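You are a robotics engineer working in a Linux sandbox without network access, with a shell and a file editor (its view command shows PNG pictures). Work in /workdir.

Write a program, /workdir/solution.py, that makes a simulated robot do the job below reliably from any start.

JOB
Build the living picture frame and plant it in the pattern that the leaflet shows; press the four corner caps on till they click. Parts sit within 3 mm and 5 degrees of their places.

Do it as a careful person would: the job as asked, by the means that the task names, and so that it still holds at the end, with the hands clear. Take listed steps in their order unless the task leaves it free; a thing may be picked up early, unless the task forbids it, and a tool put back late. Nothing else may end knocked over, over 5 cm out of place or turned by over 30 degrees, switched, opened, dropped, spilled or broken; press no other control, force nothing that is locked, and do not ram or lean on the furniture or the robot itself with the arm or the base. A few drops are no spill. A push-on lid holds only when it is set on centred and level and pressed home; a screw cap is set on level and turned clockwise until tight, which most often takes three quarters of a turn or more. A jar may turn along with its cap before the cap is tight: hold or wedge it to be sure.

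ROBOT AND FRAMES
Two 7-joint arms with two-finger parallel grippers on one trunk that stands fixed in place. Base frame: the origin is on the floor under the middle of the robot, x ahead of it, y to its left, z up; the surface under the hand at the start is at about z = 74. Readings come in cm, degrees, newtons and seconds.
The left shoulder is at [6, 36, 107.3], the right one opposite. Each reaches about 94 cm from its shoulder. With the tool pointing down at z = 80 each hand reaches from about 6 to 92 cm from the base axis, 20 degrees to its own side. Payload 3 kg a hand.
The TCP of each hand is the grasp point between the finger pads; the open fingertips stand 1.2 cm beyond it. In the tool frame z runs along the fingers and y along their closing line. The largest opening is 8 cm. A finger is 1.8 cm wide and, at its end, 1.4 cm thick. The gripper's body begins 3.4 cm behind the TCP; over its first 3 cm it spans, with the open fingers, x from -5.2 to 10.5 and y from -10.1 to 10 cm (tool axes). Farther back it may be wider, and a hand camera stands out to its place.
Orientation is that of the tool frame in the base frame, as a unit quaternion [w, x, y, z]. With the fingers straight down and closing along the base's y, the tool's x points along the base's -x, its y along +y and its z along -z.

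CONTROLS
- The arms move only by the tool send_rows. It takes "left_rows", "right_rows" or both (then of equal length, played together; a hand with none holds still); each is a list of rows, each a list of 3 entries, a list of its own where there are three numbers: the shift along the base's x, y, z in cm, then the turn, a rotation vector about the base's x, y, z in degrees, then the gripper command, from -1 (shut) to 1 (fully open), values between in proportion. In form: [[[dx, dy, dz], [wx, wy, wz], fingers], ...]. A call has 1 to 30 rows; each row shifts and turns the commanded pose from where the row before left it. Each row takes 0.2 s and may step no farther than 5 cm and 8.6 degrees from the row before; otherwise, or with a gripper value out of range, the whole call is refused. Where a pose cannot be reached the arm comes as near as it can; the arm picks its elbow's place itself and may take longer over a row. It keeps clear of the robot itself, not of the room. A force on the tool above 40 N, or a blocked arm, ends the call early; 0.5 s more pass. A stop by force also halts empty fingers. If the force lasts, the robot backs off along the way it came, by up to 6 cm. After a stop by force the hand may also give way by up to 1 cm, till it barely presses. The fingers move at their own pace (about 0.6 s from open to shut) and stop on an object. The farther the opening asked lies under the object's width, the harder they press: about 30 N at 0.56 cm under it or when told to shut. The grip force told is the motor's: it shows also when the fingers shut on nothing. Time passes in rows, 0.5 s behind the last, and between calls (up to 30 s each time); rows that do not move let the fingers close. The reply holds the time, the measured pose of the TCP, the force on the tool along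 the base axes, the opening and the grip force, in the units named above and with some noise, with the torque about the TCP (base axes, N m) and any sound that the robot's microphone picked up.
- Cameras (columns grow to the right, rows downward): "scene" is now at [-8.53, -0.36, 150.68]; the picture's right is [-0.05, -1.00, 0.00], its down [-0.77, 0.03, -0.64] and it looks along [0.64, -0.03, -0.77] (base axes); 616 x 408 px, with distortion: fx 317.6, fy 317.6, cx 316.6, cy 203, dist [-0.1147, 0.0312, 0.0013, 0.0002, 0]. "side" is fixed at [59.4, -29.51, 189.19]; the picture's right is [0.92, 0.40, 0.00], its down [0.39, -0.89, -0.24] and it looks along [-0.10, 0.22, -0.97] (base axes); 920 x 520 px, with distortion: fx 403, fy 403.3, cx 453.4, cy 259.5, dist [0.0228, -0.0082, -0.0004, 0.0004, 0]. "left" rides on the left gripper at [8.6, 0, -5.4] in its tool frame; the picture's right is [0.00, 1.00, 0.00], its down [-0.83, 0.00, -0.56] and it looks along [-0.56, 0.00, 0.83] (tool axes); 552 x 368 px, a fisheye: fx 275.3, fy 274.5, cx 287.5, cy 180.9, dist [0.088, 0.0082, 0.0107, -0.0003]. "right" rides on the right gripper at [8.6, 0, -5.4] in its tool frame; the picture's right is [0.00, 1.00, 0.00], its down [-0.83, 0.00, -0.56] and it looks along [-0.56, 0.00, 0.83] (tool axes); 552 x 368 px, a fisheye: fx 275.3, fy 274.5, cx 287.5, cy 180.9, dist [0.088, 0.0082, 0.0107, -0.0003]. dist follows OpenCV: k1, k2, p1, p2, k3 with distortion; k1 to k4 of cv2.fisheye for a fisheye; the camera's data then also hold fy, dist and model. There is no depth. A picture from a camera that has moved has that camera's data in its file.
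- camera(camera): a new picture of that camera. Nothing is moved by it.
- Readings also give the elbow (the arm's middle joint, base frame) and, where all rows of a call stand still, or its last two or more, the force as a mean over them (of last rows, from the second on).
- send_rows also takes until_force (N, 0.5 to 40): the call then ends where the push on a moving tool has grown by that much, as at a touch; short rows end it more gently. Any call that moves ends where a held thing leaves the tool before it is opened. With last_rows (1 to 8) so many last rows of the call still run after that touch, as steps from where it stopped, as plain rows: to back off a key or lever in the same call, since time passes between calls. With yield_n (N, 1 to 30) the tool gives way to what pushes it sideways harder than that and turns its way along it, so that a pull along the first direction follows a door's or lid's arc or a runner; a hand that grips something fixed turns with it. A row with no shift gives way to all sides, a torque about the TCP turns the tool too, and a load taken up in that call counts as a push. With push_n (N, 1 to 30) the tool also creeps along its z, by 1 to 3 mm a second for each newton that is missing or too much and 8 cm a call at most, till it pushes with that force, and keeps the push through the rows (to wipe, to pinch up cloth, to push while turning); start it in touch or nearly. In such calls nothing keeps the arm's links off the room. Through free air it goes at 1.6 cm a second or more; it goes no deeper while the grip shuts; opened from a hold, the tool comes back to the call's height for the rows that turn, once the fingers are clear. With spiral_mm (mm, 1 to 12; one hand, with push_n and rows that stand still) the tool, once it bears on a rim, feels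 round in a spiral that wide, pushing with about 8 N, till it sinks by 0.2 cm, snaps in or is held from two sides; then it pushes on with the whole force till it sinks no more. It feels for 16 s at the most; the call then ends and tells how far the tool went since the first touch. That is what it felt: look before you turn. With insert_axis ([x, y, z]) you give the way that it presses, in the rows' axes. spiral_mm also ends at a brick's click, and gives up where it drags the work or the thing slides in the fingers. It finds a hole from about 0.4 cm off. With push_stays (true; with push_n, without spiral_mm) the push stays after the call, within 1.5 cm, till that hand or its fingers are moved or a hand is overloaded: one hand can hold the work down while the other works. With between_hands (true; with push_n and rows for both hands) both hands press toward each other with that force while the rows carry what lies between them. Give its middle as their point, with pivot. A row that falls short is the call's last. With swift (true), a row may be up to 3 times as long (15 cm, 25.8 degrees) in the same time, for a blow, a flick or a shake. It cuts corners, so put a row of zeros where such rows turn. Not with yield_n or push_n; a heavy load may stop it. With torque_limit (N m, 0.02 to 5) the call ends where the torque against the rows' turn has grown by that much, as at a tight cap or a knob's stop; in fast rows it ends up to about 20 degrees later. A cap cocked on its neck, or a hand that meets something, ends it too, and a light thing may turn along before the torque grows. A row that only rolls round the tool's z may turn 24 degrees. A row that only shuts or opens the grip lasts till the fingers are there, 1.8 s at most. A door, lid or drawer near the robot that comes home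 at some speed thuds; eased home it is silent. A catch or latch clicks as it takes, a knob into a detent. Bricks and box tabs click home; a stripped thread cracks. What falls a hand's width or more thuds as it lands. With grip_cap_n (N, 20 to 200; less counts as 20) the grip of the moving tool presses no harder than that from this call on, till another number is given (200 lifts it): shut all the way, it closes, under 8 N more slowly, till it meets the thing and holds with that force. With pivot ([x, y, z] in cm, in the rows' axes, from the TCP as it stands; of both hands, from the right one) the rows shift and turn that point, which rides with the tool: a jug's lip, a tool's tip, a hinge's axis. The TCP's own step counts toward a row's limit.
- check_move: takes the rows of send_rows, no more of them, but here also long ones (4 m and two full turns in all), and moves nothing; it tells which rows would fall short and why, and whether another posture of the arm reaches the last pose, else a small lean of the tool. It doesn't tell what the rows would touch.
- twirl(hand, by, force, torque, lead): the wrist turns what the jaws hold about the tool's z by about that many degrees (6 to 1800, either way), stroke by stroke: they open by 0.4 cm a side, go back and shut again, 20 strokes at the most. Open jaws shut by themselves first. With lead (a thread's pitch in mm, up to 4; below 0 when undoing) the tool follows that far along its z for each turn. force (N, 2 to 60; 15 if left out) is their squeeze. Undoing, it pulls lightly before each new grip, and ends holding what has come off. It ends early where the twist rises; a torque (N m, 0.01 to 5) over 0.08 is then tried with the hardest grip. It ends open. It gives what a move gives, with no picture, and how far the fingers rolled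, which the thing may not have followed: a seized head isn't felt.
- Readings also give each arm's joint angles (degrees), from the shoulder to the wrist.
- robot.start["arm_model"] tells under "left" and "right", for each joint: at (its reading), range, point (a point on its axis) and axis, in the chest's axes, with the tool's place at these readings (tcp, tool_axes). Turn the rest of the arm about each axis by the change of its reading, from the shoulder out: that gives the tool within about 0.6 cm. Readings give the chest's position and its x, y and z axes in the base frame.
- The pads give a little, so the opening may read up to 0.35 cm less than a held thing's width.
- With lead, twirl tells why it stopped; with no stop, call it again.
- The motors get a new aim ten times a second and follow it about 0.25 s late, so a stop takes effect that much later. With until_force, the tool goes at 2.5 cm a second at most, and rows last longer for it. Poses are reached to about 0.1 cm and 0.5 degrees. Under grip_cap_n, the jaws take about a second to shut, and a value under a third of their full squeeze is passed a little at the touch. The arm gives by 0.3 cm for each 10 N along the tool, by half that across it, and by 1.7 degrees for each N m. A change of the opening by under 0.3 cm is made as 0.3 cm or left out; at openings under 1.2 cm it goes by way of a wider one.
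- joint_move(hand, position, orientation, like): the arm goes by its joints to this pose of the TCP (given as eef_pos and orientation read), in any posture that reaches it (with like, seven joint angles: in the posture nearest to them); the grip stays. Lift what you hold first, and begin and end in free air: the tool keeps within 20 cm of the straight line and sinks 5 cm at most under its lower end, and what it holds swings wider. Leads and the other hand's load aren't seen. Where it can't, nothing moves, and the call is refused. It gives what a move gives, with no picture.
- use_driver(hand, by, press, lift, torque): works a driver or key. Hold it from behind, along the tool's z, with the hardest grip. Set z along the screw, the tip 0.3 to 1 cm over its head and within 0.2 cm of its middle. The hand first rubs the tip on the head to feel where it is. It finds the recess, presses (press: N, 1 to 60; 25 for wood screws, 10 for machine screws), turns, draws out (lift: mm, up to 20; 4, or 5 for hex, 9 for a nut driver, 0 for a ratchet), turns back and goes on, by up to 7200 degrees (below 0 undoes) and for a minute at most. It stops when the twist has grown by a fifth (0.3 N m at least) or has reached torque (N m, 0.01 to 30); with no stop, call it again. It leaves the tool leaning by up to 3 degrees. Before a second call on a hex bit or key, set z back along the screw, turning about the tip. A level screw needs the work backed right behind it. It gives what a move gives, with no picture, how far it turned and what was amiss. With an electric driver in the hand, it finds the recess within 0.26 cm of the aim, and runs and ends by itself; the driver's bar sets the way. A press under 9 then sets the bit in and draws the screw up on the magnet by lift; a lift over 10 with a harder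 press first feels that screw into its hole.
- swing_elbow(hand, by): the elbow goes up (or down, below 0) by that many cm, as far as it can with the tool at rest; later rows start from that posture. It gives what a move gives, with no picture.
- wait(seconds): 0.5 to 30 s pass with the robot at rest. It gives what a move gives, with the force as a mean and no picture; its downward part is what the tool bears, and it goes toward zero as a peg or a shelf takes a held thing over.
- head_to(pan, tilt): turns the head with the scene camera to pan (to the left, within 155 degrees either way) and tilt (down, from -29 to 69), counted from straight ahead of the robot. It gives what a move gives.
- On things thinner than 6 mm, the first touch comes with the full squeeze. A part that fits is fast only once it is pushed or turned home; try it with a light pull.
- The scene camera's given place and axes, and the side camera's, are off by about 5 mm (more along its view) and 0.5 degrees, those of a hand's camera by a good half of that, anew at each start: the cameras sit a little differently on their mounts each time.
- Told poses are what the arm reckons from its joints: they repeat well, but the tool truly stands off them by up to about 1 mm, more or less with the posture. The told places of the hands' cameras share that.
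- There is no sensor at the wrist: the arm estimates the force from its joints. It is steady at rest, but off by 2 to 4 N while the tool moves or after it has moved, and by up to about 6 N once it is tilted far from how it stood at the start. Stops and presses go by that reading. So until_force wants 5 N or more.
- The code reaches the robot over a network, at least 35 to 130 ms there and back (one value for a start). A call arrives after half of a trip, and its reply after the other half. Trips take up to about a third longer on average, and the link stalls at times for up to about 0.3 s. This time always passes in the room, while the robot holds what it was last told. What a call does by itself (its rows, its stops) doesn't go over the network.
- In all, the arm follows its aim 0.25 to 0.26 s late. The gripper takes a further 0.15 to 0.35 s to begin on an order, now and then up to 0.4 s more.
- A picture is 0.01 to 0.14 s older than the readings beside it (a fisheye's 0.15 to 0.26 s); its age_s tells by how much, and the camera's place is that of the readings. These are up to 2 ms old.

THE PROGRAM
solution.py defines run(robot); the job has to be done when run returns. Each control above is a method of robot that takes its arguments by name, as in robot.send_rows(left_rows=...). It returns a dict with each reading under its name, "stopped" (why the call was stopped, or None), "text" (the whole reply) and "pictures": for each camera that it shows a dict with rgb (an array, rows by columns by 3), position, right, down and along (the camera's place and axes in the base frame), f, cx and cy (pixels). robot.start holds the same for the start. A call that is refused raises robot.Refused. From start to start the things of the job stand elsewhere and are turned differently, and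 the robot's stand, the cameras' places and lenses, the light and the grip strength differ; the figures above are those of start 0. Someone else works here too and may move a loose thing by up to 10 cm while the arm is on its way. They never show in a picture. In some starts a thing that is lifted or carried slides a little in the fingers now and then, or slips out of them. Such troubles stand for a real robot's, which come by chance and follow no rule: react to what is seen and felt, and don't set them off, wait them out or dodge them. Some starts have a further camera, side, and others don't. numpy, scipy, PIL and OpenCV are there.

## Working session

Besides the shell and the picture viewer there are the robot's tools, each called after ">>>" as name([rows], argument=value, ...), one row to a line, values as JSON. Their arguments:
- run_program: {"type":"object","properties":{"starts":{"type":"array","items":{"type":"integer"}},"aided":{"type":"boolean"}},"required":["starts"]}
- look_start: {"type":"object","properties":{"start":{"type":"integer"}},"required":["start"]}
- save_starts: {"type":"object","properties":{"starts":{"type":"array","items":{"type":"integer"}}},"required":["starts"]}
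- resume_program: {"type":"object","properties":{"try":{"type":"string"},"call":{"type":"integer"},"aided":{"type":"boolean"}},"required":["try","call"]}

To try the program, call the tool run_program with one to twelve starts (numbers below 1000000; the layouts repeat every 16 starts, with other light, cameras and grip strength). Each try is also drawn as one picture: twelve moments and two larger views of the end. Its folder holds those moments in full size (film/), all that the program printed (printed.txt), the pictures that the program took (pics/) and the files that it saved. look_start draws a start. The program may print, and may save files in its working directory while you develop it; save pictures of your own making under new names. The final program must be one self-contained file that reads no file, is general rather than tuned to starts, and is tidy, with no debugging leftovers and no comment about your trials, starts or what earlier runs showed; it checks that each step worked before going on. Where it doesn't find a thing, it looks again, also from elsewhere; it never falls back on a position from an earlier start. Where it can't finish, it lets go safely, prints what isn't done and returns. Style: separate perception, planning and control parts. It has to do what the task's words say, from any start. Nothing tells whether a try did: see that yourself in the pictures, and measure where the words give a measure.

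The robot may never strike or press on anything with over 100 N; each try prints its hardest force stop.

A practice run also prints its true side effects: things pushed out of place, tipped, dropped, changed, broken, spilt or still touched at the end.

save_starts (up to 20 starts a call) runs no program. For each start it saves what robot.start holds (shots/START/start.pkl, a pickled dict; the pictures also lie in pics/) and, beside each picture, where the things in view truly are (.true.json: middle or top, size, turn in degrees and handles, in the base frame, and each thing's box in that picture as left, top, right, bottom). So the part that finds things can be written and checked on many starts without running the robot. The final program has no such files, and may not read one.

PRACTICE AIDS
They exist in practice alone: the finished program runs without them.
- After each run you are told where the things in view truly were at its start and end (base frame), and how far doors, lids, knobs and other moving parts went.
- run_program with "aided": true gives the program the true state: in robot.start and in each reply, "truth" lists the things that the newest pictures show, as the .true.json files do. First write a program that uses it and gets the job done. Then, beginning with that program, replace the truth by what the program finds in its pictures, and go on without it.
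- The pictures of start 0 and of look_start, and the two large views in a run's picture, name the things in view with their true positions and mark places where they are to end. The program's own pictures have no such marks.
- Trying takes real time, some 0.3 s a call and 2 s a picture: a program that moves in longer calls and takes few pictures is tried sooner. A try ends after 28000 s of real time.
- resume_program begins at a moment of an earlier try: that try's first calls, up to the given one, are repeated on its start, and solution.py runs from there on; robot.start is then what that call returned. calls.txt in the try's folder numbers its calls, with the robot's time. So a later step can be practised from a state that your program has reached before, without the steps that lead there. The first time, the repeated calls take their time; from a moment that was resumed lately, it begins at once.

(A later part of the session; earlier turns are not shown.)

```bash
cd /workdir; cat src/35_fit.py src/40_bench.py
```

```text
# ======================================================================
# Perception: fitting a model to the edges in pictures
# ======================================================================

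EDGE_NOISE = 1.5                                             # pixels
POSTURE_NOISE = np.array([0.03, 0.03, 0.03, 0.06, 0.06, 0.06])   # of a camera's told pose
MOUNT_NOISE = np.array([0.3, 0.3, 0.7, 0.35, 0.35, 0.35])
SEARCH_STEP = 0.5                                            # pixels


class Trace:
    """The edges of a model that one view should show, and where that view has them."""

    def __init__(self, kind, pose, view, blockers):
        points, directions, first, second = kind.edges.transpose(1, 0, 2)
        eye = carry(inverse(pose), view.pose[:3, 3])
        rays = unit(points - eye)
        facing = np.stack([-(first * rays).sum(1), -(second * rays).sum(1)])
        outline = (facing.max(0) > 0) & (facing.min(0) <= 0)
        bend = (first * second).sum(1)
        marking = (bend > 0.999) & (facing.min(0) > 0.25)
        crease = (bend < 0.75) & (facing.min(0) > 0.18)
        across = unit(np.cross(directions, rays))
        across *= np.where((across * (first + second)).sum(1) < 0, -1, 1)[:, None]
        points = points + kind.rounding * (np.where(outline[:, None], across, unit(first + second))
                                           - (first + second) / (1 + bend)[:, None]) * ~marking[:, None]
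        keep = np.flatnonzero(outline | marking | crease)
        own = (kind.core + kind.crown.grown(0.15)).moved(pose)
        keep = keep[view.shows(carry(pose, points[keep]), blockers + own)]
        self.kind, self.view, self.points = kind, view, points[keep]
        self.outline, self.crosswise = outline[keep], np.abs(directions[keep, 0]) < 0.7
        grazing = (bend < 0.5) & (facing.max(0) < 0.18)
        self.trust = np.select([outline & grazing, crease], [0.25, 0.5], 1.0)[keep]
        self.pixels = view.project(carry(pose, self.points))
        along = unit(view.project(carry(pose, self.points + 0.01 * directions[keep])) - self.pixels)
        outward = view.project(carry(pose, self.points + 0.01 * across[keep])) - self.pixels
        self.normals = along[:, ::-1] * (1, -1)
        self.normals *= np.where((self.normals * outward).sum(1) < 0, -1, 1)[:, None]
        self.offsets = self.weights = np.zeros(len(keep))

    def profiles(self, image, offsets):
        along = self.normals[:, ::-1] * (1, -1)
        lines = self.pixels[:, None] + offsets[:, None] * self.normals[:, None]
        return sum(sample(image, lines + side * along[:, None]) for side in (-1.0, 0.0, 1.0)) / 3

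    def take_peaks(self, strength, offsets, reach):
        """Keeps the strongest peak of each line, nearer ones preferred."""
        inner = strength[:, 1:-1]
        peaks = (inner >= strength[:, :-2]) & (inner > strength[:, 2:])
        merit = peaks * inner * np.exp(-0.5 * (offsets[1:-1] / (0.7 * reach)) ** 2)
        rows, best = np.arange(len(merit)), merit.argmax(1) + 1
        left, top, right = (strength[rows, best + side] for side in (-1, 0, 1))
        between = np.clip(0.5 * (left - right) / np.minimum(left - 2 * top + right, -1e-9), -1, 1)
        self.offsets = offsets[best] + between * (offsets[1] - offsets[0])
        return np.where(merit.max(1) > 0, top, 0.0)

    def find_edges(self, reach):
        """Looks along each normal for a step in colour."""
        offsets = np.arange(-reach - 1.5, reach + 1.6, SEARCH_STEP)
        colours = self.profiles(self.view.sharp, offsets)
        steps = colours[:, 2:] - colours[:, :-2]
        grey = steps.mean(2, keepdims=True)
        strength = np.linalg.norm(grey + 2.0 * (steps - grey), axis=2)
        top = self.take_peaks(strength, offsets[1:-1], reach)
        floor = 1.5 * self.view.grain + 0.8
        self.weights = np.clip(top / floor - 1, 0, 1) * self.trust

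    def find_borders(self, reach):
        """Looks along each outline's normal for the place where the part's material ends."""
        offsets = np.arange(-reach - 4.0, reach + 4.1, 1.0)
        share = self.profiles(self.view.material(*self.kind.materials), offsets)
        kernel = np.array([[1, 1, 1, 0, -1, -1, -1]], np.float32) / 3
        strength = cv2.filter2D(share, -1, kernel)[:, 3:-3] if len(share) else share[:, 3:-3]
        self.weights = np.clip(2 * self.take_peaks(strength, offsets[3:-3], reach) - 0.4, 0, 1) * self.outline

    def linearise(self, pose, pivot, camera):
        """Misfits in pixels, and how they change with small motions about the pivot and of the camera."""
        points = carry(inverse(camera) @ pose, self.points)
        pixels = self.view.lens(points + np.array([np.zeros(3), X, Y, Z])[:, None] * 1e-3)
        slope = ((pixels[1:] - pixels[0]) * self.normals).sum(2).T / 1e-3
        misfit = ((pixels[0] - self.pixels) * self.normals).sum(1) - self.offsets
        own = slope @ camera[:3, :3].T @ pivot[:3, :3]
        arms = carry(inverse(pivot) @ pose, self.points)
        return misfit, np.c_[own, np.radians(np.cross(arms, own))], -np.c_[slope, np.radians(np.cross(points, slope))]

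    def matches(self, tolerance):
        """For each point, whether an edge lies within about so many pixels of it."""
        self.find_edges(2.5)
        return self.weights / self.trust * np.exp(-0.5 * (self.offsets / tolerance) ** 2)

    def votes(self):
        """For each point of the outline: whether an edge lies there, the material's share inside and outside,
        and whether the point belongs to an end of the part."""
        shares = self.profiles(self.view.material(*self.kind.materials), np.array([-3.0, 3.0]))
        return np.c_[self.matches(1.2), shares, self.crosswise][self.outline]


def fit_pose(kind, guess, views, spread, borders=(), edges=(3.0, 1.5), blockers=Boxes(), pivot=None, calibrate=False):
    """Refines a pose, first on the material's borders and then on edges, within the reaches given in pixels.

    The spread tells how far the guess may be off along and about the pivot's axes, which are the base
    frame's unless told otherwise. With calibrate, the mount of the views' camera is corrected as well.
    """
    pivot = shift(guess[:3, 3]) if pivot is None else pivot
    eye, pose, offset = views[0].eye, guess, inverse(pivot) @ guess
    noise = np.r_[spread, MOUNT_NOISE if calibrate else np.full(6, 1e-4), np.tile(POSTURE_NOISE, len(views))]
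    state = np.zeros(len(noise))
    if calibrate:
        state[6:12] = np.r_[eye.correction[:3, 3], rotation_vector(eye.correction)]
    for finder, reach in [(Trace.find_borders, r) for r in borders] + [(Trace.find_edges, r) for r in edges]:
        traces = [Trace(kind, pose, view, blockers) for view in views]
        for trace in traces:
            finder(trace, reach)
        for tolerance in (reach, 0.6 * reach, 0.4 * reach):
            normal, pull = np.diag(noise ** -2.0), -state / noise ** 2
            for index, trace in enumerate(traces):
                own = np.arange(6) + 12 + 6 * index
                misfit, by_model, by_camera = trace.linearise(pose, pivot, trace.view.pose @ small_motion(state[own]))
                weights = trace.weights / (1 + (misfit / tolerance) ** 2) ** 2 / EDGE_NOISE ** 2
                rows, columns = np.c_[by_model, by_camera, by_camera], np.r_[:12, own]
                normal[np.ix_(columns, columns)] += rows.T @ (rows * weights[:, None])
                pull[columns] -= rows.T @ (weights * misfit)
            step = np.linalg.solve(normal, pull)
            state += step
            pivot = pivot @ small_motion(step[:6])
            pose = pivot @ offset
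            if calibrate:
                eye.correction = small_motion(state[6:12])
    return pose


def support(kind, pose, views, blockers=Boxes()):
    """How well outline and colour bear a part out, from 0 to 1. Little outline in view counts as little support.

    A slat's long edges fit anywhere along it, so its ends have to fit as well.
    """
    edge, inside, outside, ends = np.concatenate([Trace(kind, pose, view, blockers).votes() for view in views]).T
    votes, count = edge * (0.7 + 0.3 * inside), max(len(edge), 15)
    by_edges = votes.sum() / count
    if kind.is_slat and ends.sum() > 5:
        by_edges = min(by_edges, 0.4 * by_edges + 0.6 * votes @ ends / ends.sum() + 0.1)
    by_colour = (edge * np.maximum(inside, 0.3) + inside * (1 - outside)).sum() / (2 * count)
    return float(by_edges + by_colour) / 2


def agreement(kind, pose, views, blockers):
    """For a part that is expected there: the share of its edges, along and across it, that the pictures show."""
    traces = [Trace(kind, pose, view, blockers) for view in views]
    found, crosswise = np.concatenate([np.c_[trace.matches(2.0), trace.crosswise] for trace in traces]).T
    share = found.sum() / max(len(found), 15, 0.04 * len(kind.edges))
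    groups = [group for group in (found[crosswise > 0], found[crosswise == 0]) if len(group) > 5]
    return float(min([share] + [(share + group.mean()) / 2 + 0.05 for group in groups]))


def filling(kind, pose, views, blockers):
    """How much of what lies just inside a part's outline looks like its material."""
    inside = np.concatenate([Trace(kind, pose, view, blockers).votes()[:, 1] for view in views])
    return float(inside.sum() / max(len(inside), 5))
# ======================================================================
# Perception: the workplace
# ======================================================================

SURFACE_HEIGHT = 74.0


def spot_board(view):
    """Rough poses of the base board, the best first: a patch of pale wood in a ring of green mat."""
    step, level = 0.5, SURFACE_HEIGHT + MAT_THICKNESS + BOARD_THICKNESS
    grid = plane_grid(shift(62, 0, level), 45, 55, step)
    pixels = view.project(grid)
    redness = sample(view.colours(), pixels)[..., 0]
    redness = np.clip(redness - np.percentile(redness[view.frames(pixels)], 4), 0, 0.42)
    found = []
    for yaw in range(-40, 41, 5):
        x, y, _ = np.abs(np.moveaxis(plane_grid(turn(Z, -yaw), 20, 20, step), -1, 0))
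        inside, ring = (x < 7) & (y < 13), (x < 11) & (y < 16.5) & ((x > 8.5) | (y > 14))
        score = cv2.filter2D(redness, -1, (inside / inside.sum() - ring / ring.sum()).astype(np.float32))
        found.append((score.max(), shift(grid.reshape(-1, 3)[score.argmax()]) @ turn(Z, yaw)))
    score, pose = max(found, key=lambda entry: entry[0])
    return pose if score > 0.17 else None


def learn_mat_colour(board, views):
    """Takes the greenest third of what lies round the board for the mat's colour in this camera."""
    points = plane_grid(board @ shift(0, 0, -BOARD_THICKNESS), 14, 20, 0.7).reshape(-1, 3)
    colours = np.concatenate([sample(colour_of(view.smooth(2.0)), view.project(points[view.shows(points)]))
                              for view in views])
    green = colours[colours[:, 0] < np.percentile(colours[:, 0], 15) + 0.08]
    views[0].eye.mat_colour = np.median(green, axis=0)


def calibrate_on_board(guess, views, level_known=False):
    """The board's pose as this hand's camera sees it, or None; corrects the camera's mount on the way."""
    learn_mat_colour(guess, views)
    eye, results = views[0].eye, []
    for rise in (0.0,) if level_known else (0.0, -1.0, 1.0):
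        eye.correction = np.eye(4)
        pose = fit_pose(BOARD, raised(guess, rise), views, (2, 2, 0.01, 0.03, 0.03, 5),
                        borders=(30, 18, 10, 6), edges=(), calibrate=True)
        pose = fit_pose(BOARD, pose, views, (1, 1, 0.01 if level_known else 1, 0.03, 0.03, 2),
                        (5, 4), (3, 2, 1.5, 1.5), calibrate=True)
        results.append((agreement(BOARD, pose, views, Boxes()), pose, eye.correction))
    score, pose, eye.correction = max(results, key=lambda entry: entry[0])
    return pose if score > 0.75 else None


def ground_picture(views, grid, *materials):
    """For each point of a grid, the mean chance over the views that it shows these materials."""
    total, count = np.zeros(grid.shape[:2]), np.zeros(grid.shape[:2])
    for view in views:
        pixels = view.project(grid)
        seen = view.frames(pixels) * sample(view.unobstructed.astype(np.float32), pixels)
        total += seen * sample(view.material(*materials), pixels)
        count += seen
    return total / np.maximum(count, 1)


def measure_mat(board, views):
    """The mat's extent in the board's frame, as x0, x1, y0, y1."""
    step, half_x, half_y = 0.25, 45, 65
    grid = plane_grid(board @ shift(0, 0, -BOARD_THICKNESS), half_x, half_y, step)
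    green = cv2.morphologyEx(np.uint8(ground_picture(views, grid, "mat", "green") > 0.4), cv2.MORPH_OPEN, np.ones((7, 7)))
    x, y = (np.flatnonzero(green.sum(axis) * step > 6) * step for axis in (1, 0))
    return np.r_[x[[0, -1]] - half_x, y[[0, -1]] - half_y] + np.tile((-step / 2, step / 2), 2)


def read_pattern(leaflet, view):
    """The plants of the leaflet's picture from above, far row first and each row from the left, or None."""
    step = 0.06
    grid = plane_grid(leaflet, LEAFLET_SIZE[1] / 2 + 2, LEAFLET_SIZE[0] / 2 + 2, step)[::-1, ::-1]
    pixels = view.project(grid)
    seen = view.frames(pixels) & (sample(view.unobstructed.astype(np.float32), pixels) > 0.5)
    wood = np.uint8(seen & (sample(view.material("red"), pixels) > 0.4))
    outlines, _ = cv2.findContours(cv2.morphologyEx(wood, cv2.MORPH_CLOSE, np.ones((13, 13))),
                                   cv2.RETR_EXTERNAL, cv2.CHAIN_APPROX_SIMPLE)
    for outline in sorted(outlines, key=cv2.contourArea, reverse=True):
        left, top, width, height = cv2.boundingRect(outline)
        square_on = cv2.contourArea(cv2.convexHull(outline)) > 0.88 * width * height
        if not (square_on and width * step > 7 and 1.55 < width / height < 2.05):
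            continue
        colours = sample(view.colours(), pixels)
        scale = np.array([height / 14.8, width / 26.4])
        plants = []
        for x, y in CELLS:
            row, column = np.array([top + height / 2, left + width / 2]) - scale * (x, y)
            patch = colours[int(row - scale[0]):int(row + scale[0]), int(column - scale[1]):int(column + scale[1])]
            plants.append(np.median(patch[patch[..., 2] >= np.percentile(patch[..., 2], 60)], axis=0))
        names = name_plants(plants, PLANTS * 2)
        return names if all(names) else None
    return None


def name_plants(colours, names):
    """Shares the names out among these colours of leaves, by their hue; one that suits none gets no name."""
    hues = np.array([MATERIALS[name][0][:2] for name in names]) - GREY
    misfit = angle_between((np.array(colours)[:, :2] - GREY)[:, None], hues[None])
    return [names[column] if misfit[row, column] < 55 else "" for row, column in zip(*linear_sum_assignment(misfit))]


class Bench:
    """The base board, which may slide, and what stays in place: the mat, the table, the leaflet and the wall."""

    def __init__(self, board):
        self.board = board
        self.site = board       # where the board stood at first; the surroundings are given in this frame
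        self.mat = (-25.0, 35.0, -45.0, 45.0)
        self.stands = Boxes()

    @property
    def level(self):
        return self.board[2, 3]

    @property
    def leaflet(self):
        foot = self.site @ shift(LEAFLET_GAP, 0, -BOARD_THICKNESS)
        return foot @ turn(Y, LEAFLET_LEAN - 90) @ shift(LEAFLET_SIZE[1] / 2, 0, 0)

    @property
    def screen(self):
        return Boxes([self.leaflet @ shift(0, 0, -0.3)], [(LEAFLET_SIZE[1] / 2, LEAFLET_SIZE[0] / 2, 0.3)])

    @property
    def solids(self):
        mat, table = -BOARD_THICKNESS, -BOARD_THICKNESS - MAT_THICKNESS
        trays = (-5, 60, self.mat[3] + 8, self.mat[3] + 50, table, table + 5)
        wall = (-60, 60, -80, self.mat[2] - WALL_GAP, -10, 90)
        fixed = Boxes.spanning((*self.mat, table - 3, mat), (-40, 60, -90, 90, table - 10, table), trays, wall)
        return fixed.moved(self.site) + BOARD.solid.moved(self.board) + self.stands + self.screen

    @property
    def clutter(self):
        """The layer over the table in which a part may be, wherever it has been moved to."""
        return Boxes.spanning((-40, 60, -90, 90, -10, 5.6)).moved(self.site)

    def add_stand(self, divider):
        """Notes the four little blocks that an upright divider stands between."""
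        x = 0.7 * divider.kind.half[0]
        blocks = Boxes.spanning(*[(end - 0.9, end + 0.9, -1.1, 1.1, 0, 0.9) for end in (-x, x)])
        self.stands += blocks.moved(divider.pose @ shift(0, 0, -divider.kind.half[2]))

    def on_mat(self, points):
        on_site = carry(inverse(self.site), points)[..., :2]
        return ((on_site > self.mat[::2]) & (on_site < self.mat[1::2])).all(-1)

    def ground(self, points):
        """The height of the board, the mat or the table under each point."""
        off_board = (np.abs(carry(inverse(self.board), points)[..., :2]) > BOARD.half[:2]).any(-1)
        return self.level - BOARD_THICKNESS * off_board - MAT_THICKNESS * ~self.on_mat(points)
```

```bash
cd /workdir; cat src/45_find.py src/50_scene.py
```

```text
# ======================================================================
# Perception: finding the parts
# ======================================================================

VOXEL = 0.4
FOUND = 0.55                      # the least support for a part that is taken as found
SURE = 0.68                       # and for one that no other kind of part could account for
THERE = 0.62                      # the least agreement for one that is expected
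LOOSE = (1, 1, 1, 12, 12, 12)     # spreads of a part's pose: in any attitude,
RESTING = (1, 1, 0.05, 0.3, 0.3, 8)  # and flat on the ground


@dataclass(eq=False)
class Part:
    kind: Kind
    pose: np.ndarray
    plant: str = ""

    @property
    def boxes(self):
        return self.kind.solid.moved(self.pose)

    @property
    def place(self):
        return self.pose[:3, 3]

    @property
    def tilt(self):
        return self.lean_to(np.eye(4))

    def lean_to(self, pose):
        """The angle between the part's upward axis and that of another pose."""
        return angle_between(self.pose[:3, 2], pose[:3, 2])


def boxes_of(parts):
    return Boxes.union(part.boxes for part in parts)


def grounded(bench, kind, poses):
    poses = poses.copy()
    poses[..., 2, 3] = bench.ground(poses[..., :3, 3]) + kind.depth(poses)
    return poses


def laid_flat(bench, kind, pose):
    """The nearest pose that lies flat on the ground."""
    upward = max([*pose[:3, :3].T, *-pose[:3, :3].T], key=lambda axis: axis[2])
    return grounded(bench, kind, turned_in_place(pose, swing(upward, Z)))


def levelled(bench, kind, pose):
    """The pose flat on the ground that this one is close to, or None."""
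    flat, points = laid_flat(bench, kind, pose), kind.edges[:, 0]
    return flat if np.linalg.norm(carry(flat, points) - carry(pose, points), axis=1).max() < 0.85 else None


class Hull:
    """A block of space, carved by several views down to where parts may be."""

    def __init__(self, bench, views, low, high):
        self.bench, self.views, self.low = bench, views, np.r_[low, bench.level - 2.4]
        self.shape = np.ceil(np.r_[np.subtract(high, low), 10.5] / VOXEL).astype(int)
        self.points = (np.indices(self.shape).reshape(3, -1).T * VOXEL + self.low).astype(np.float32)
        self.above = self.points[:, 2] > bench.ground(self.points) - VOXEL / 2
        blocks = np.array_split(self.points, 16)
        self.lookups = [np.concatenate([self.pixels_of(view, block) for block in blocks]) for view in views]
        self.seen = sum((lookup >= 0).astype(np.float32) for lookup in self.lookups)

    def pixels_of(self, view, points):
        """The index of the pixel that shows each point, or -1."""
        pixels = view.project(points)
        framed = view.frames(pixels)
        lookup = np.where(framed, np.round(pixels) @ (1, view.rgb.shape[1]), 0).astype(np.int32)
        clear = framed & view.unobstructed.ravel()[lookup] & ~self.bench.screen.hide(view.pose[:3, 3], points)
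        return np.where(clear, lookup, -1)

    def evidence(self, kind, known):
        """Near 1 where the views show this material unexplained, and below 0 where they see past."""
        alike = boxes_of(part for part in known if part.kind.materials == kind.materials)
        if kind.materials == BOARD.materials:
            alike += BOARD.body.moved(self.bench.board) + self.bench.stands
        total, explained = np.zeros(len(self.points), np.float32), alike.grown(0.1) + self.bench.screen
        for view, lookup in zip(self.views, self.lookups):
            vote = view.material(*kind.materials) * ~view.silhouette(explained) - 2 * view.material(*BACKGROUND)
            total += np.append(vote, 0).astype(np.float32)[lookup]
        return np.clip(total / np.maximum(self.seen, 2), -1, 1) * self.above

    def rate(self, evidence, kind, poses):
        """How well the evidence fills the part's body at each pose and ends round it."""
        points, weights = probes(kind)
        cells = np.clip(np.round((carry(poses, points) - self.low) / VOXEL).astype(int), 0, self.shape - 1)
        values = evidence.reshape(self.shape)[cells[..., 0], cells[..., 1], cells[..., 2]]
        return np.where(weights > 0, values, np.maximum(values, 0)) @ weights

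    def propose(self, kind, known, random):
        """A few distinct poses that suit the evidence."""
        evidence = self.evidence(kind, known)
        seeds = np.flatnonzero(evidence > 0.3)
        seeds = seeds[~boxes_of(known).grown(0.3).contain(self.points[seeds])]
        if not len(seeds):
            return []
        count, odds = int(1500 * kind.half[0]), evidence[seeds].astype(float) ** 3
        places = self.points[random.choice(seeds, count, p=odds / odds.sum())]
        rest = random.integers(len(kind.rests), size=count)
        poses = turned_in_place(make_pose(kind.rests[rest, :3, :3], places), turn(Z, random.uniform(0, 360, count)))
        poses[count // 5:] = grounded(self.bench, kind, poses[count // 5:])
        rating = np.concatenate([self.rate(evidence, kind, block) for block in np.array_split(poses, count // 1000)])
        proposals = []
        for _ in range(12):
            best = rating.argmax()
            proposals.append(self.improve(evidence, kind, poses[best], random))
            near = np.linalg.norm(poses[:, :3, 3] - poses[best, :3, 3], axis=1) < 1.0 + 0.15 * kind.half[0]
            rating[near & (rest == rest[best])] = -np.inf
        proposals.sort(key=lambda entry: -entry[0])
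        return [pose for value, pose in proposals[:6] if value > max(0.1, proposals[0][0] - 0.3)]

    def improve(self, evidence, kind, pose, random):
        reach = np.r_[0.3 + 0.06 * kind.half[0], 0.35, 0.35, 4, 20 / (2 + kind.half[0]), 40 / (2 + kind.half[0])]
        for scale in np.geomspace(1.3, 0.3, 8):
            steps = random.normal(size=(80, 6)) * reach * scale * (random.random((80, 6)) < 0.6)
            steps[0] = 0
            trials = pose @ small_motion(steps)
            rating = self.rate(evidence, kind, trials)
            pose = trials[rating.argmax()]
        return rating.max(), pose


@cache
def probes(kind):
    """Points in and just round a part's body, weighted for and against."""
    points = np.random.default_rng(0).uniform(-1, 1, (4000, 3)) * (kind.half + 1.0)
    count = int(30 + 5 * kind.half[0])
    inside = points[kind.body.grown(-0.15).contain(points)][:count]
    around = points[kind.body.grown(1.0).contain(points) & ~kind.solid.grown(0.35).contain(points)][:count]
    return np.r_[inside, around], np.r_[np.full(len(inside), 1 / len(inside)), np.full(len(around), -0.7 / len(around))]


def best_views(kind, pose, views, blockers):
    """The views that show most of a part, and largest."""
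    points = carry(pose, kind.edges[::5, 0])
    merit = np.array([view.shows(points, blockers).mean() / distance(view.pose, pose) for view in views])
    return [views[index] for index in np.argsort(-merit)[:5] if merit[index] > 0.25 * merit.max()]


def refine(bench, kind, guess, views, blockers):
    """The support and the pose of a part near the guess; flat on the ground where the pictures allow that."""
    pose = fit_pose(kind, guess, views, LOOSE, (8, 5, 4), (3, 2), blockers)
    score, flat = support(kind, pose, views, blockers), levelled(bench, kind, pose)
    if flat is not None:
        flat = fit_pose(kind, flat, views, RESTING, (), (3, 2, 1.5), blockers)
        flat_score = support(kind, flat, views, blockers) + 0.04
        if flat_score > score:
            return flat_score, flat
    return score, pose


def look_alikes(bench, kind, pose):
    """Other poses at about the same place, which a fit cannot reach by small steps."""
    if kind.is_slat:
        lift = shift(0, 0, (pose - grounded(bench, kind, pose))[2, 3])
        rolled = [lift @ grounded(bench, kind, pose @ turn(X, angle)) for angle in (90, 180, 270)]
        return rolled + [pose @ shift(along, 0, 0) for along in (-0.8, 0.8)]
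    attitudes = [turn(Z, yaw) for yaw in range(0, 360 // kind.symmetry, 30)]
    if kind is CAP:
        attitudes += [turn(X, 180)] + [turn(Z, yaw) @ turn(X, 90) for yaw in range(0, 360, 30)]
    return [pose @ turn(X, 180)] + [grounded(bench, kind, shift(pose[:3, 3]) @ attitude) for attitude in attitudes]


def find_part(hull, kind, known, least, random):
    """One more part of this kind beyond the known ones, with at least this support; or None."""
    bench, others, fits = hull.bench, boxes_of(known), []
    for guess in hull.propose(kind, known, random):
        blockers = (others + bench.screen).near(guess[:3, 3], 25)
        if views := best_views(kind, guess, hull.views, blockers):
            score, pose = refine(bench, kind, guess, views, blockers)
            if kind.body.clearance(others, pose[None])[0] > -0.4:
                fits.append((score, pose, views, blockers))
    if not fits:
        return None
    score, pose, views, blockers = max(fits, key=lambda fit: fit[0])
    rivals = [refine(bench, kind, guess, views, blockers) for guess in look_alikes(bench, kind, pose)]
    score, pose = max([(score, pose), *rivals], key=lambda fit: fit[0])
    return Part(kind, pose) if score > least else None


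def leaf_colour(plug, views, blockers):
    points = carry(plug.pose, np.concatenate([circle(0.8, 0, 0, z, 8) for z in (3.0, 3.6)]))
    colours = [sample(view.colours(), view.project(points[view.shows(points, blockers)]))
               for view in best_views(PLUG, plug.pose, views, blockers)]
    return np.median(np.concatenate([[(*GREY, 0)], *colours]), axis=0)
# ======================================================================
# Perception: keeping track of the parts
# ======================================================================

PLACE_LIMITS = (0.3, 5.0)   # how far from its slot a part may sit, in cm and degrees
PLAY = 0.09   # a side is slid this far outwards on its pins, which leaves room for what goes between the sides


@dataclass(eq=False)
class Slot:
    """A place in the finished picture, in the board's frame, and the part that has been seen to sit there."""
    kind: Kind
    pose: np.ndarray
    plant: str = ""
    part: Part = None
    tried: bool = False
    presses: int = 0
    clicked: bool = False

    @property
    def done(self):
        return self.part is not None and (self.clicked or self.kind is not CAP)

    def takes(self, part):
        return part.kind is self.kind and part.plant == self.plant

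    @property
    def outwards(self):
        """For a side, the direction away from the board's middle; nothing for other parts."""
        return unit(self.pose[:3, 3] * (1, 1, 0)) * (self.kind in (LONG_SIDE, SHORT_SIDE))

    @property
    def catches(self):
        """The heights over the seat at which the part might have stuck."""
        return (1.2, 2.2) if self.kind is PLUG else (0.0, 0.4, 0.9)

    def misfit(self, board, pose):
        """How far a pose lies from this place, and by what angle it is turned."""
        offset = inverse(board @ self.pose) @ pose
        angles = np.linalg.norm(rotation_vector(offset @ self.kind.twins), axis=1)
        return np.linalg.norm(offset[:3, 3]), angle_between(offset[:3, 2], Z) if self.kind is CAP else angles.min()

    def holds(self, board, pose):
        """Whether a part at this pose sits here. A plug that is down in its cell has no room to sit otherwise."""
        return bool(np.less(self.misfit(board, pose), (0.8, 15) if self.kind is PLUG else PLACE_LIMITS).all())

    def __str__(self):
        return f"{self.plant} {self.kind.name} at x {self.pose[0, 3]:.1f}, y {self.pose[1, 3]:.1f} of the board".strip()


def leaflet_steps(pattern):
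    """The slots, step by step in the leaflet's order."""
    across = turn(Z, 90)
    return [
        [Slot(LONG_SIDE, shift(side * (PIN_X + PLAY), 0, LONG_SIDE.half[2]) @ across) for side in (1, -1)],
        [Slot(SHORT_SIDE, shift(0, side * (PIN_Y + PLAY), SHORT_SIDE.half[2])) for side in (1, -1)],
        [Slot(CAP, shift(x, y, FRAME_HEIGHT + CAP.half[2])) for x, y in PINS],
        [Slot(LONG_DIVIDER, shift(0, 0, LONG_DIVIDER.half[2] - GROOVE_DEPTH) @ across)],
        [Slot(SHORT_DIVIDER, shift(0, y, SHORT_DIVIDER.half[2])) for y in (0, CELL_PITCH, -CELL_PITCH)],
        [Slot(PLUG, shift(x, y, PLUG.half[2]), plant) for (x, y), plant in zip(CELLS, pattern)],
    ]


class Scene:
    """The bench, the parts that have been found on it and the slots that they have been put into."""

    def __init__(self, bench):
        self.bench = bench
        self.parts, self.pattern, self.steps, self.slots = [], [], [], []

    def adopt(self, pattern):
        self.pattern, self.steps = pattern, leaflet_steps(pattern)
        self.slots = [slot for step in self.steps for slot in step]

    @property
    def loose(self):
        return [part for part in self.parts if all(slot.part is not part for slot in self.slots)]

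    @property
    def open_slots(self):
        """What is left to do in the first step that is not finished."""
        return next((slots for step in self.steps if (slots := [slot for slot in step if not slot.done])), [])

    def missing(self, kind):
        return kind.count - sum(part.kind is kind for part in self.parts)

    def seat(self, slot, part):
        slot.part, part.pose = part, self.bench.board @ slot.pose
        if part not in self.parts:
            self.parts.append(part)

    def move_board(self, board):
        self.bench.board = board
        for slot in self.slots:
            if slot.part:
                self.seat(slot, slot.part)

    def forget(self, part):
        self.parts = [other for other in self.parts if other is not part]

    def blockers(self, without=None):
        """What may hide a part from a camera."""
        pins = BOARD.crown.moved(self.bench.board)
        return boxes_of(part for part in self.parts if part is not without) + self.bench.screen + pins

    def things(self, without=None):
        """All that a camera may see in place of the bare mat."""
        return self.blockers(without) + BOARD.body.moved(self.bench.board) + self.bench.stands

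    def obstacles(self, without=None):
        """What the hand must keep clear of. The leaves of a plug may be brushed as long as it is not planted."""
        loose = self.loose
        return self.bench.solids + Boxes.union(
            (part.kind.body + part.kind.crown.grown(-0.35 * (part in loose))).moved(part.pose)
            for part in self.parts if part is not without)

    def search(self, views, low, high):
        """Brings the list of parts up to date between two corners."""
        for part in self.loose:
            if (part.place[:2] > low + 3).all() and (part.place[:2] < high - 3).all():
                self.confirm(part, views)
        self.review_slots(views)
        hull, random = Hull(self.bench, views, low, high), np.random.default_rng(len(views))
        for least, kind in itertools.product((SURE, FOUND), sorted(KINDS, key=lambda kind: -kind.half[0])):
            while self.missing(kind) and (part := find_part(hull, kind, self.parts, least, random)):
                self.parts.append(part)
        self.name_plugs(views)
        for slot, part in itertools.product(self.open_slots, self.loose):
            if not slot.part and slot.takes(part) and slot.holds(self.bench.board, part.pose):
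                self.seat(slot, part)

    def confirm(self, part, views):
        """Drops a part that the views should show well but do not bear out."""
        blockers = self.blockers(part)
        near = [view for view in best_views(part.kind, part.pose, views, blockers) if distance(view.pose, part.pose) < 45]
        if len(near) > 1 and sum(Trace(part.kind, part.pose, view, blockers).outline.sum() for view in near) > 30:
            score, pose = refine(self.bench, part.kind, part.pose, near, blockers)
            if score < SURE:
                self.forget(part)
            elif small_size(inverse(part.pose) @ pose) > 0.3:
                part.pose = pose

    def review_slots(self, views):
        """Looks whether a slat that nothing locks yet is still in its slot, and whether a missing part sits in one."""
        slots, board = self.open_slots, self.bench.board
        unlocked = [slot for slot in self.slots if slot.done and slot.kind.is_slat
                    and any(slot.kind.materials == other.kind.materials for other in slots)]
        for slot in unlocked + [slot for slot in slots if slot.tried and not slot.part]:
            part = slot.part or Part(slot.kind, board @ slot.pose, slot.plant)
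            wanted = slot.part or sum(other.takes(part) for other in self.slots) > sum(map(slot.takes, self.parts))
            near = [view for view in views if distance(view.pose, part.pose) < 38 and view.shows(part.place[None])[0]]
            if wanted and len(near) > (2 if slot.part else 0):
                slot.part = None
                self.forget(part)
                if self.examine(slot, part, near, board):
                    self.seat(slot, part)

    def name_plugs(self, views):
        plugs = [part for part in self.parts if part.kind is PLUG]
        left = Counter(self.pattern) - Counter(plug.plant for plug in plugs)
        if new := [plug for plug in plugs if not plug.plant]:
            colours = [leaf_colour(plug, views, self.blockers(plug)) for plug in new]
            for plug, plant in zip(new, name_plants(colours, list(left.elements()))):
                plug.plant = plant
                if not plant:
                    self.forget(plug)

    def track(self, part, view, cover=Boxes()):
        """Corrects a part's pose from a close picture; tells whether the part is still there."""
        kind, blockers = part.kind, (self.blockers(part) + cover).near(part.place, 20)
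        flat = levelled(self.bench, kind, part.pose)
        resting = flat is not None and np.allclose(flat[2], part.pose[2], atol=0.06)
        spread = RESTING if resting else (0.6, 0.6, 0.15, *np.full(2, 14 / kind.half[0]), 6)
        fits = [fit_pose(kind, part.pose, [view], spread, (), (4, 3, 2), blockers)]
        fits += [fit_pose(kind, part.pose @ shift(along, 0, 0), [view], spread, (14, 8, 5), (4, 3, 2), blockers)
                 for along in ((0, -0.6, 0.6) if kind.is_slat else (0,))]
        if kind is CAP and len(Trace(kind, part.pose, view, blockers).points) > 25:
            fits += [fit_pose(kind, guess, [view], RESTING, (8, 5), (4, 3, 2), blockers)
                     for guess in look_alikes(self.bench, kind, fits[-1]) if part.lean_to(guess) > 25]
        scores = [agreement(kind, pose, [view], blockers) - 0.08 * distance(pose, part.pose)
                  - 0.03 * (part.lean_to(pose) > 25) for pose in fits]
        if max(scores) < THERE:
            return False
        part.pose = fits[np.argmax(scores)]
        return True

    def stranger_near(self, point, view):
        """Whether the picture shows something on the mat round this point that no known part accounts for."""
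        grid = plane_grid(shift(*point[:2], self.bench.ground(point)), 7.5, 7.5, 0.25)
        pixels = view.project(grid)
        known = view.silhouette(self.things().grown(0.7).near(point, 25))
        strange = view.material("red", "pale", "soil", "brass") * (view.unobstructed & ~known)
        patch = np.uint8(view.frames(pixels) & self.bench.on_mat(grid) & (sample(strange, pixels) > 0.6))
        return bool(cv2.erode(patch, np.ones((5, 5))).any())

    @property
    def assembly(self):
        """The board with the slats that sit on it, as one model."""
        built = [(BOARD, np.eye(4))] + [(slot.kind, slot.pose) for slot in self.slots if slot.part and slot.kind.is_slat]
        edges = np.concatenate([kind.edges @ pose[:3, :3].T + np.outer((1, 0, 0, 0), pose[:3, 3]) for kind, pose in built])
        body = Boxes.union(kind.body.moved(pose) for kind, pose in built)
        return Kind("frame", ("pale", "red") if len(built) > 1 else ("pale",), 1, edges, body, (), 0.0, crown=BOARD.crown)

    def board_in(self, views, board, unsure=Boxes()):
        """The board's pose as close pictures have it, leaving an unsure region out; None if it is not about there."""
        model = self.assembly
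        others = [part for part in self.parts if part in self.loose or not part.kind.is_slat]
        blockers = boxes_of(others).grown(0.25) + unsure
        fits = [fit_pose(model, board, views, (0.06, 0.06, 0.01, 0.02, 0.02, 0.12), (), (4, 3, 2), blockers),
                fit_pose(model, board, views, (0.4, 0.4, 0.01, 0.02, 0.02, 1.5), (), (9, 6, 4, 3, 2), blockers)]
        scores = np.array([agreement(model, pose, views, blockers) for pose in fits])
        return fits[np.argmax(scores + (0.1, 0))] if scores.max() > THERE else None

    def board_among(self, views, board):
        """The board's pose in pictures from several sides, wherever it has got to; or None."""
        model, level = self.assembly, board[2, 3]
        blockers = boxes_of(part for part in self.loose).grown(0.25)
        guesses = [board] + [raised(pose, level - pose[2, 3]) for pose in map(spot_board, views) if pose is not None]
        fits = [fit_pose(model, guess, views, (2, 2, 0.01, 0.02, 0.02, 6), borders, (6, 4, 3, 2), blockers)
                for guess in guesses for borders in ((), (24, 14, 8))]
        best = max(fits, key=lambda pose: agreement(model, pose, views, blockers) - 0.01 * distance(pose, board))
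        return self.board_in(views, best) if filling(model, best, views, blockers) > 0.4 else None

    def track_held(self, part, view, blockers):
        """Corrects the pose of a held part where the picture shows that it has slid between the pads."""
        kind, in_tool = part.kind, inverse(view.tool) @ part.pose
        blockers = blockers.grown(-0.05).near(part.place, 15)
        square, give = max(0.4, 1 / kind.half[0]), 0.3 if kind is CAP else 1.0
        firm = (0.1 * give, 0.03, 0.05 * give, square, max(square, 1), square)
        pose = fit_pose(kind, part.pose, [view], firm, (), (4, 3, 2), blockers, view.tool)
        fits = [(agreement(kind, pose, [view], blockers) + 0.1, pose)]
        for slide, sink, pitch in itertools.product((0, -0.7, 0.7), (0, 0.6), (0, -10, 10)):
            guess = view.tool @ shift(slide * give, 0, sink) @ turn(Y, pitch) @ in_tool
            spread = (0.4 * give, 0.03, 0.3, square, 5, square)
            pose = fit_pose(kind, guess, [view], spread, (16, 7), (6, 3, 2), blockers, view.tool)
            slid, risen = small_size(inverse(part.pose) @ pose), (pose - part.pose)[2, 3] > 0.1
            fits.append((agreement(kind, pose, [view], blockers) - 0.02 * slid - 0.08 * risen, pose))
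        score, pose = max(fits, key=lambda fit: fit[0])
        if score > 0.5:
            part.pose = pose

    def examine(self, slot, part, views, board):
        """Whether the pictures show the part sitting in the slot; its pose is set to their best fit."""
        kind, blockers = slot.kind, self.blockers(part).grown(-0.05) + BOARD.body.grown(-0.05).moved(board)
        seat = board @ slot.pose
        spread = (0.3, 0.3, 0.3, *np.full(3, max(1.5, 8 / kind.half[0])))
        guesses = [(0.0, (0.12, 0.12, 0.03, 0.5, 0.5, 2), 0.12)] + [(rise, spread, 0.0) for rise in slot.catches]
        fits = [fit_pose(kind, raised(seat, rise), views, spread, (), (5, 3, 2), blockers) for rise, spread, _ in guesses]
        scores = [agreement(kind, pose, views, blockers) + guess[2] for pose, guess in zip(fits, guesses)]
        part.pose = fits[np.argmax(scores)]
        plant = name_plants([leaf_colour(Part(PLUG, seat), views, Boxes())], PLANTS)[0] if kind is PLUG else ""
        there = max(scores) > THERE and filling(kind, part.pose, views, blockers) > 0.3
        return there and plant == slot.plant and slot.holds(board, part.pose)
```

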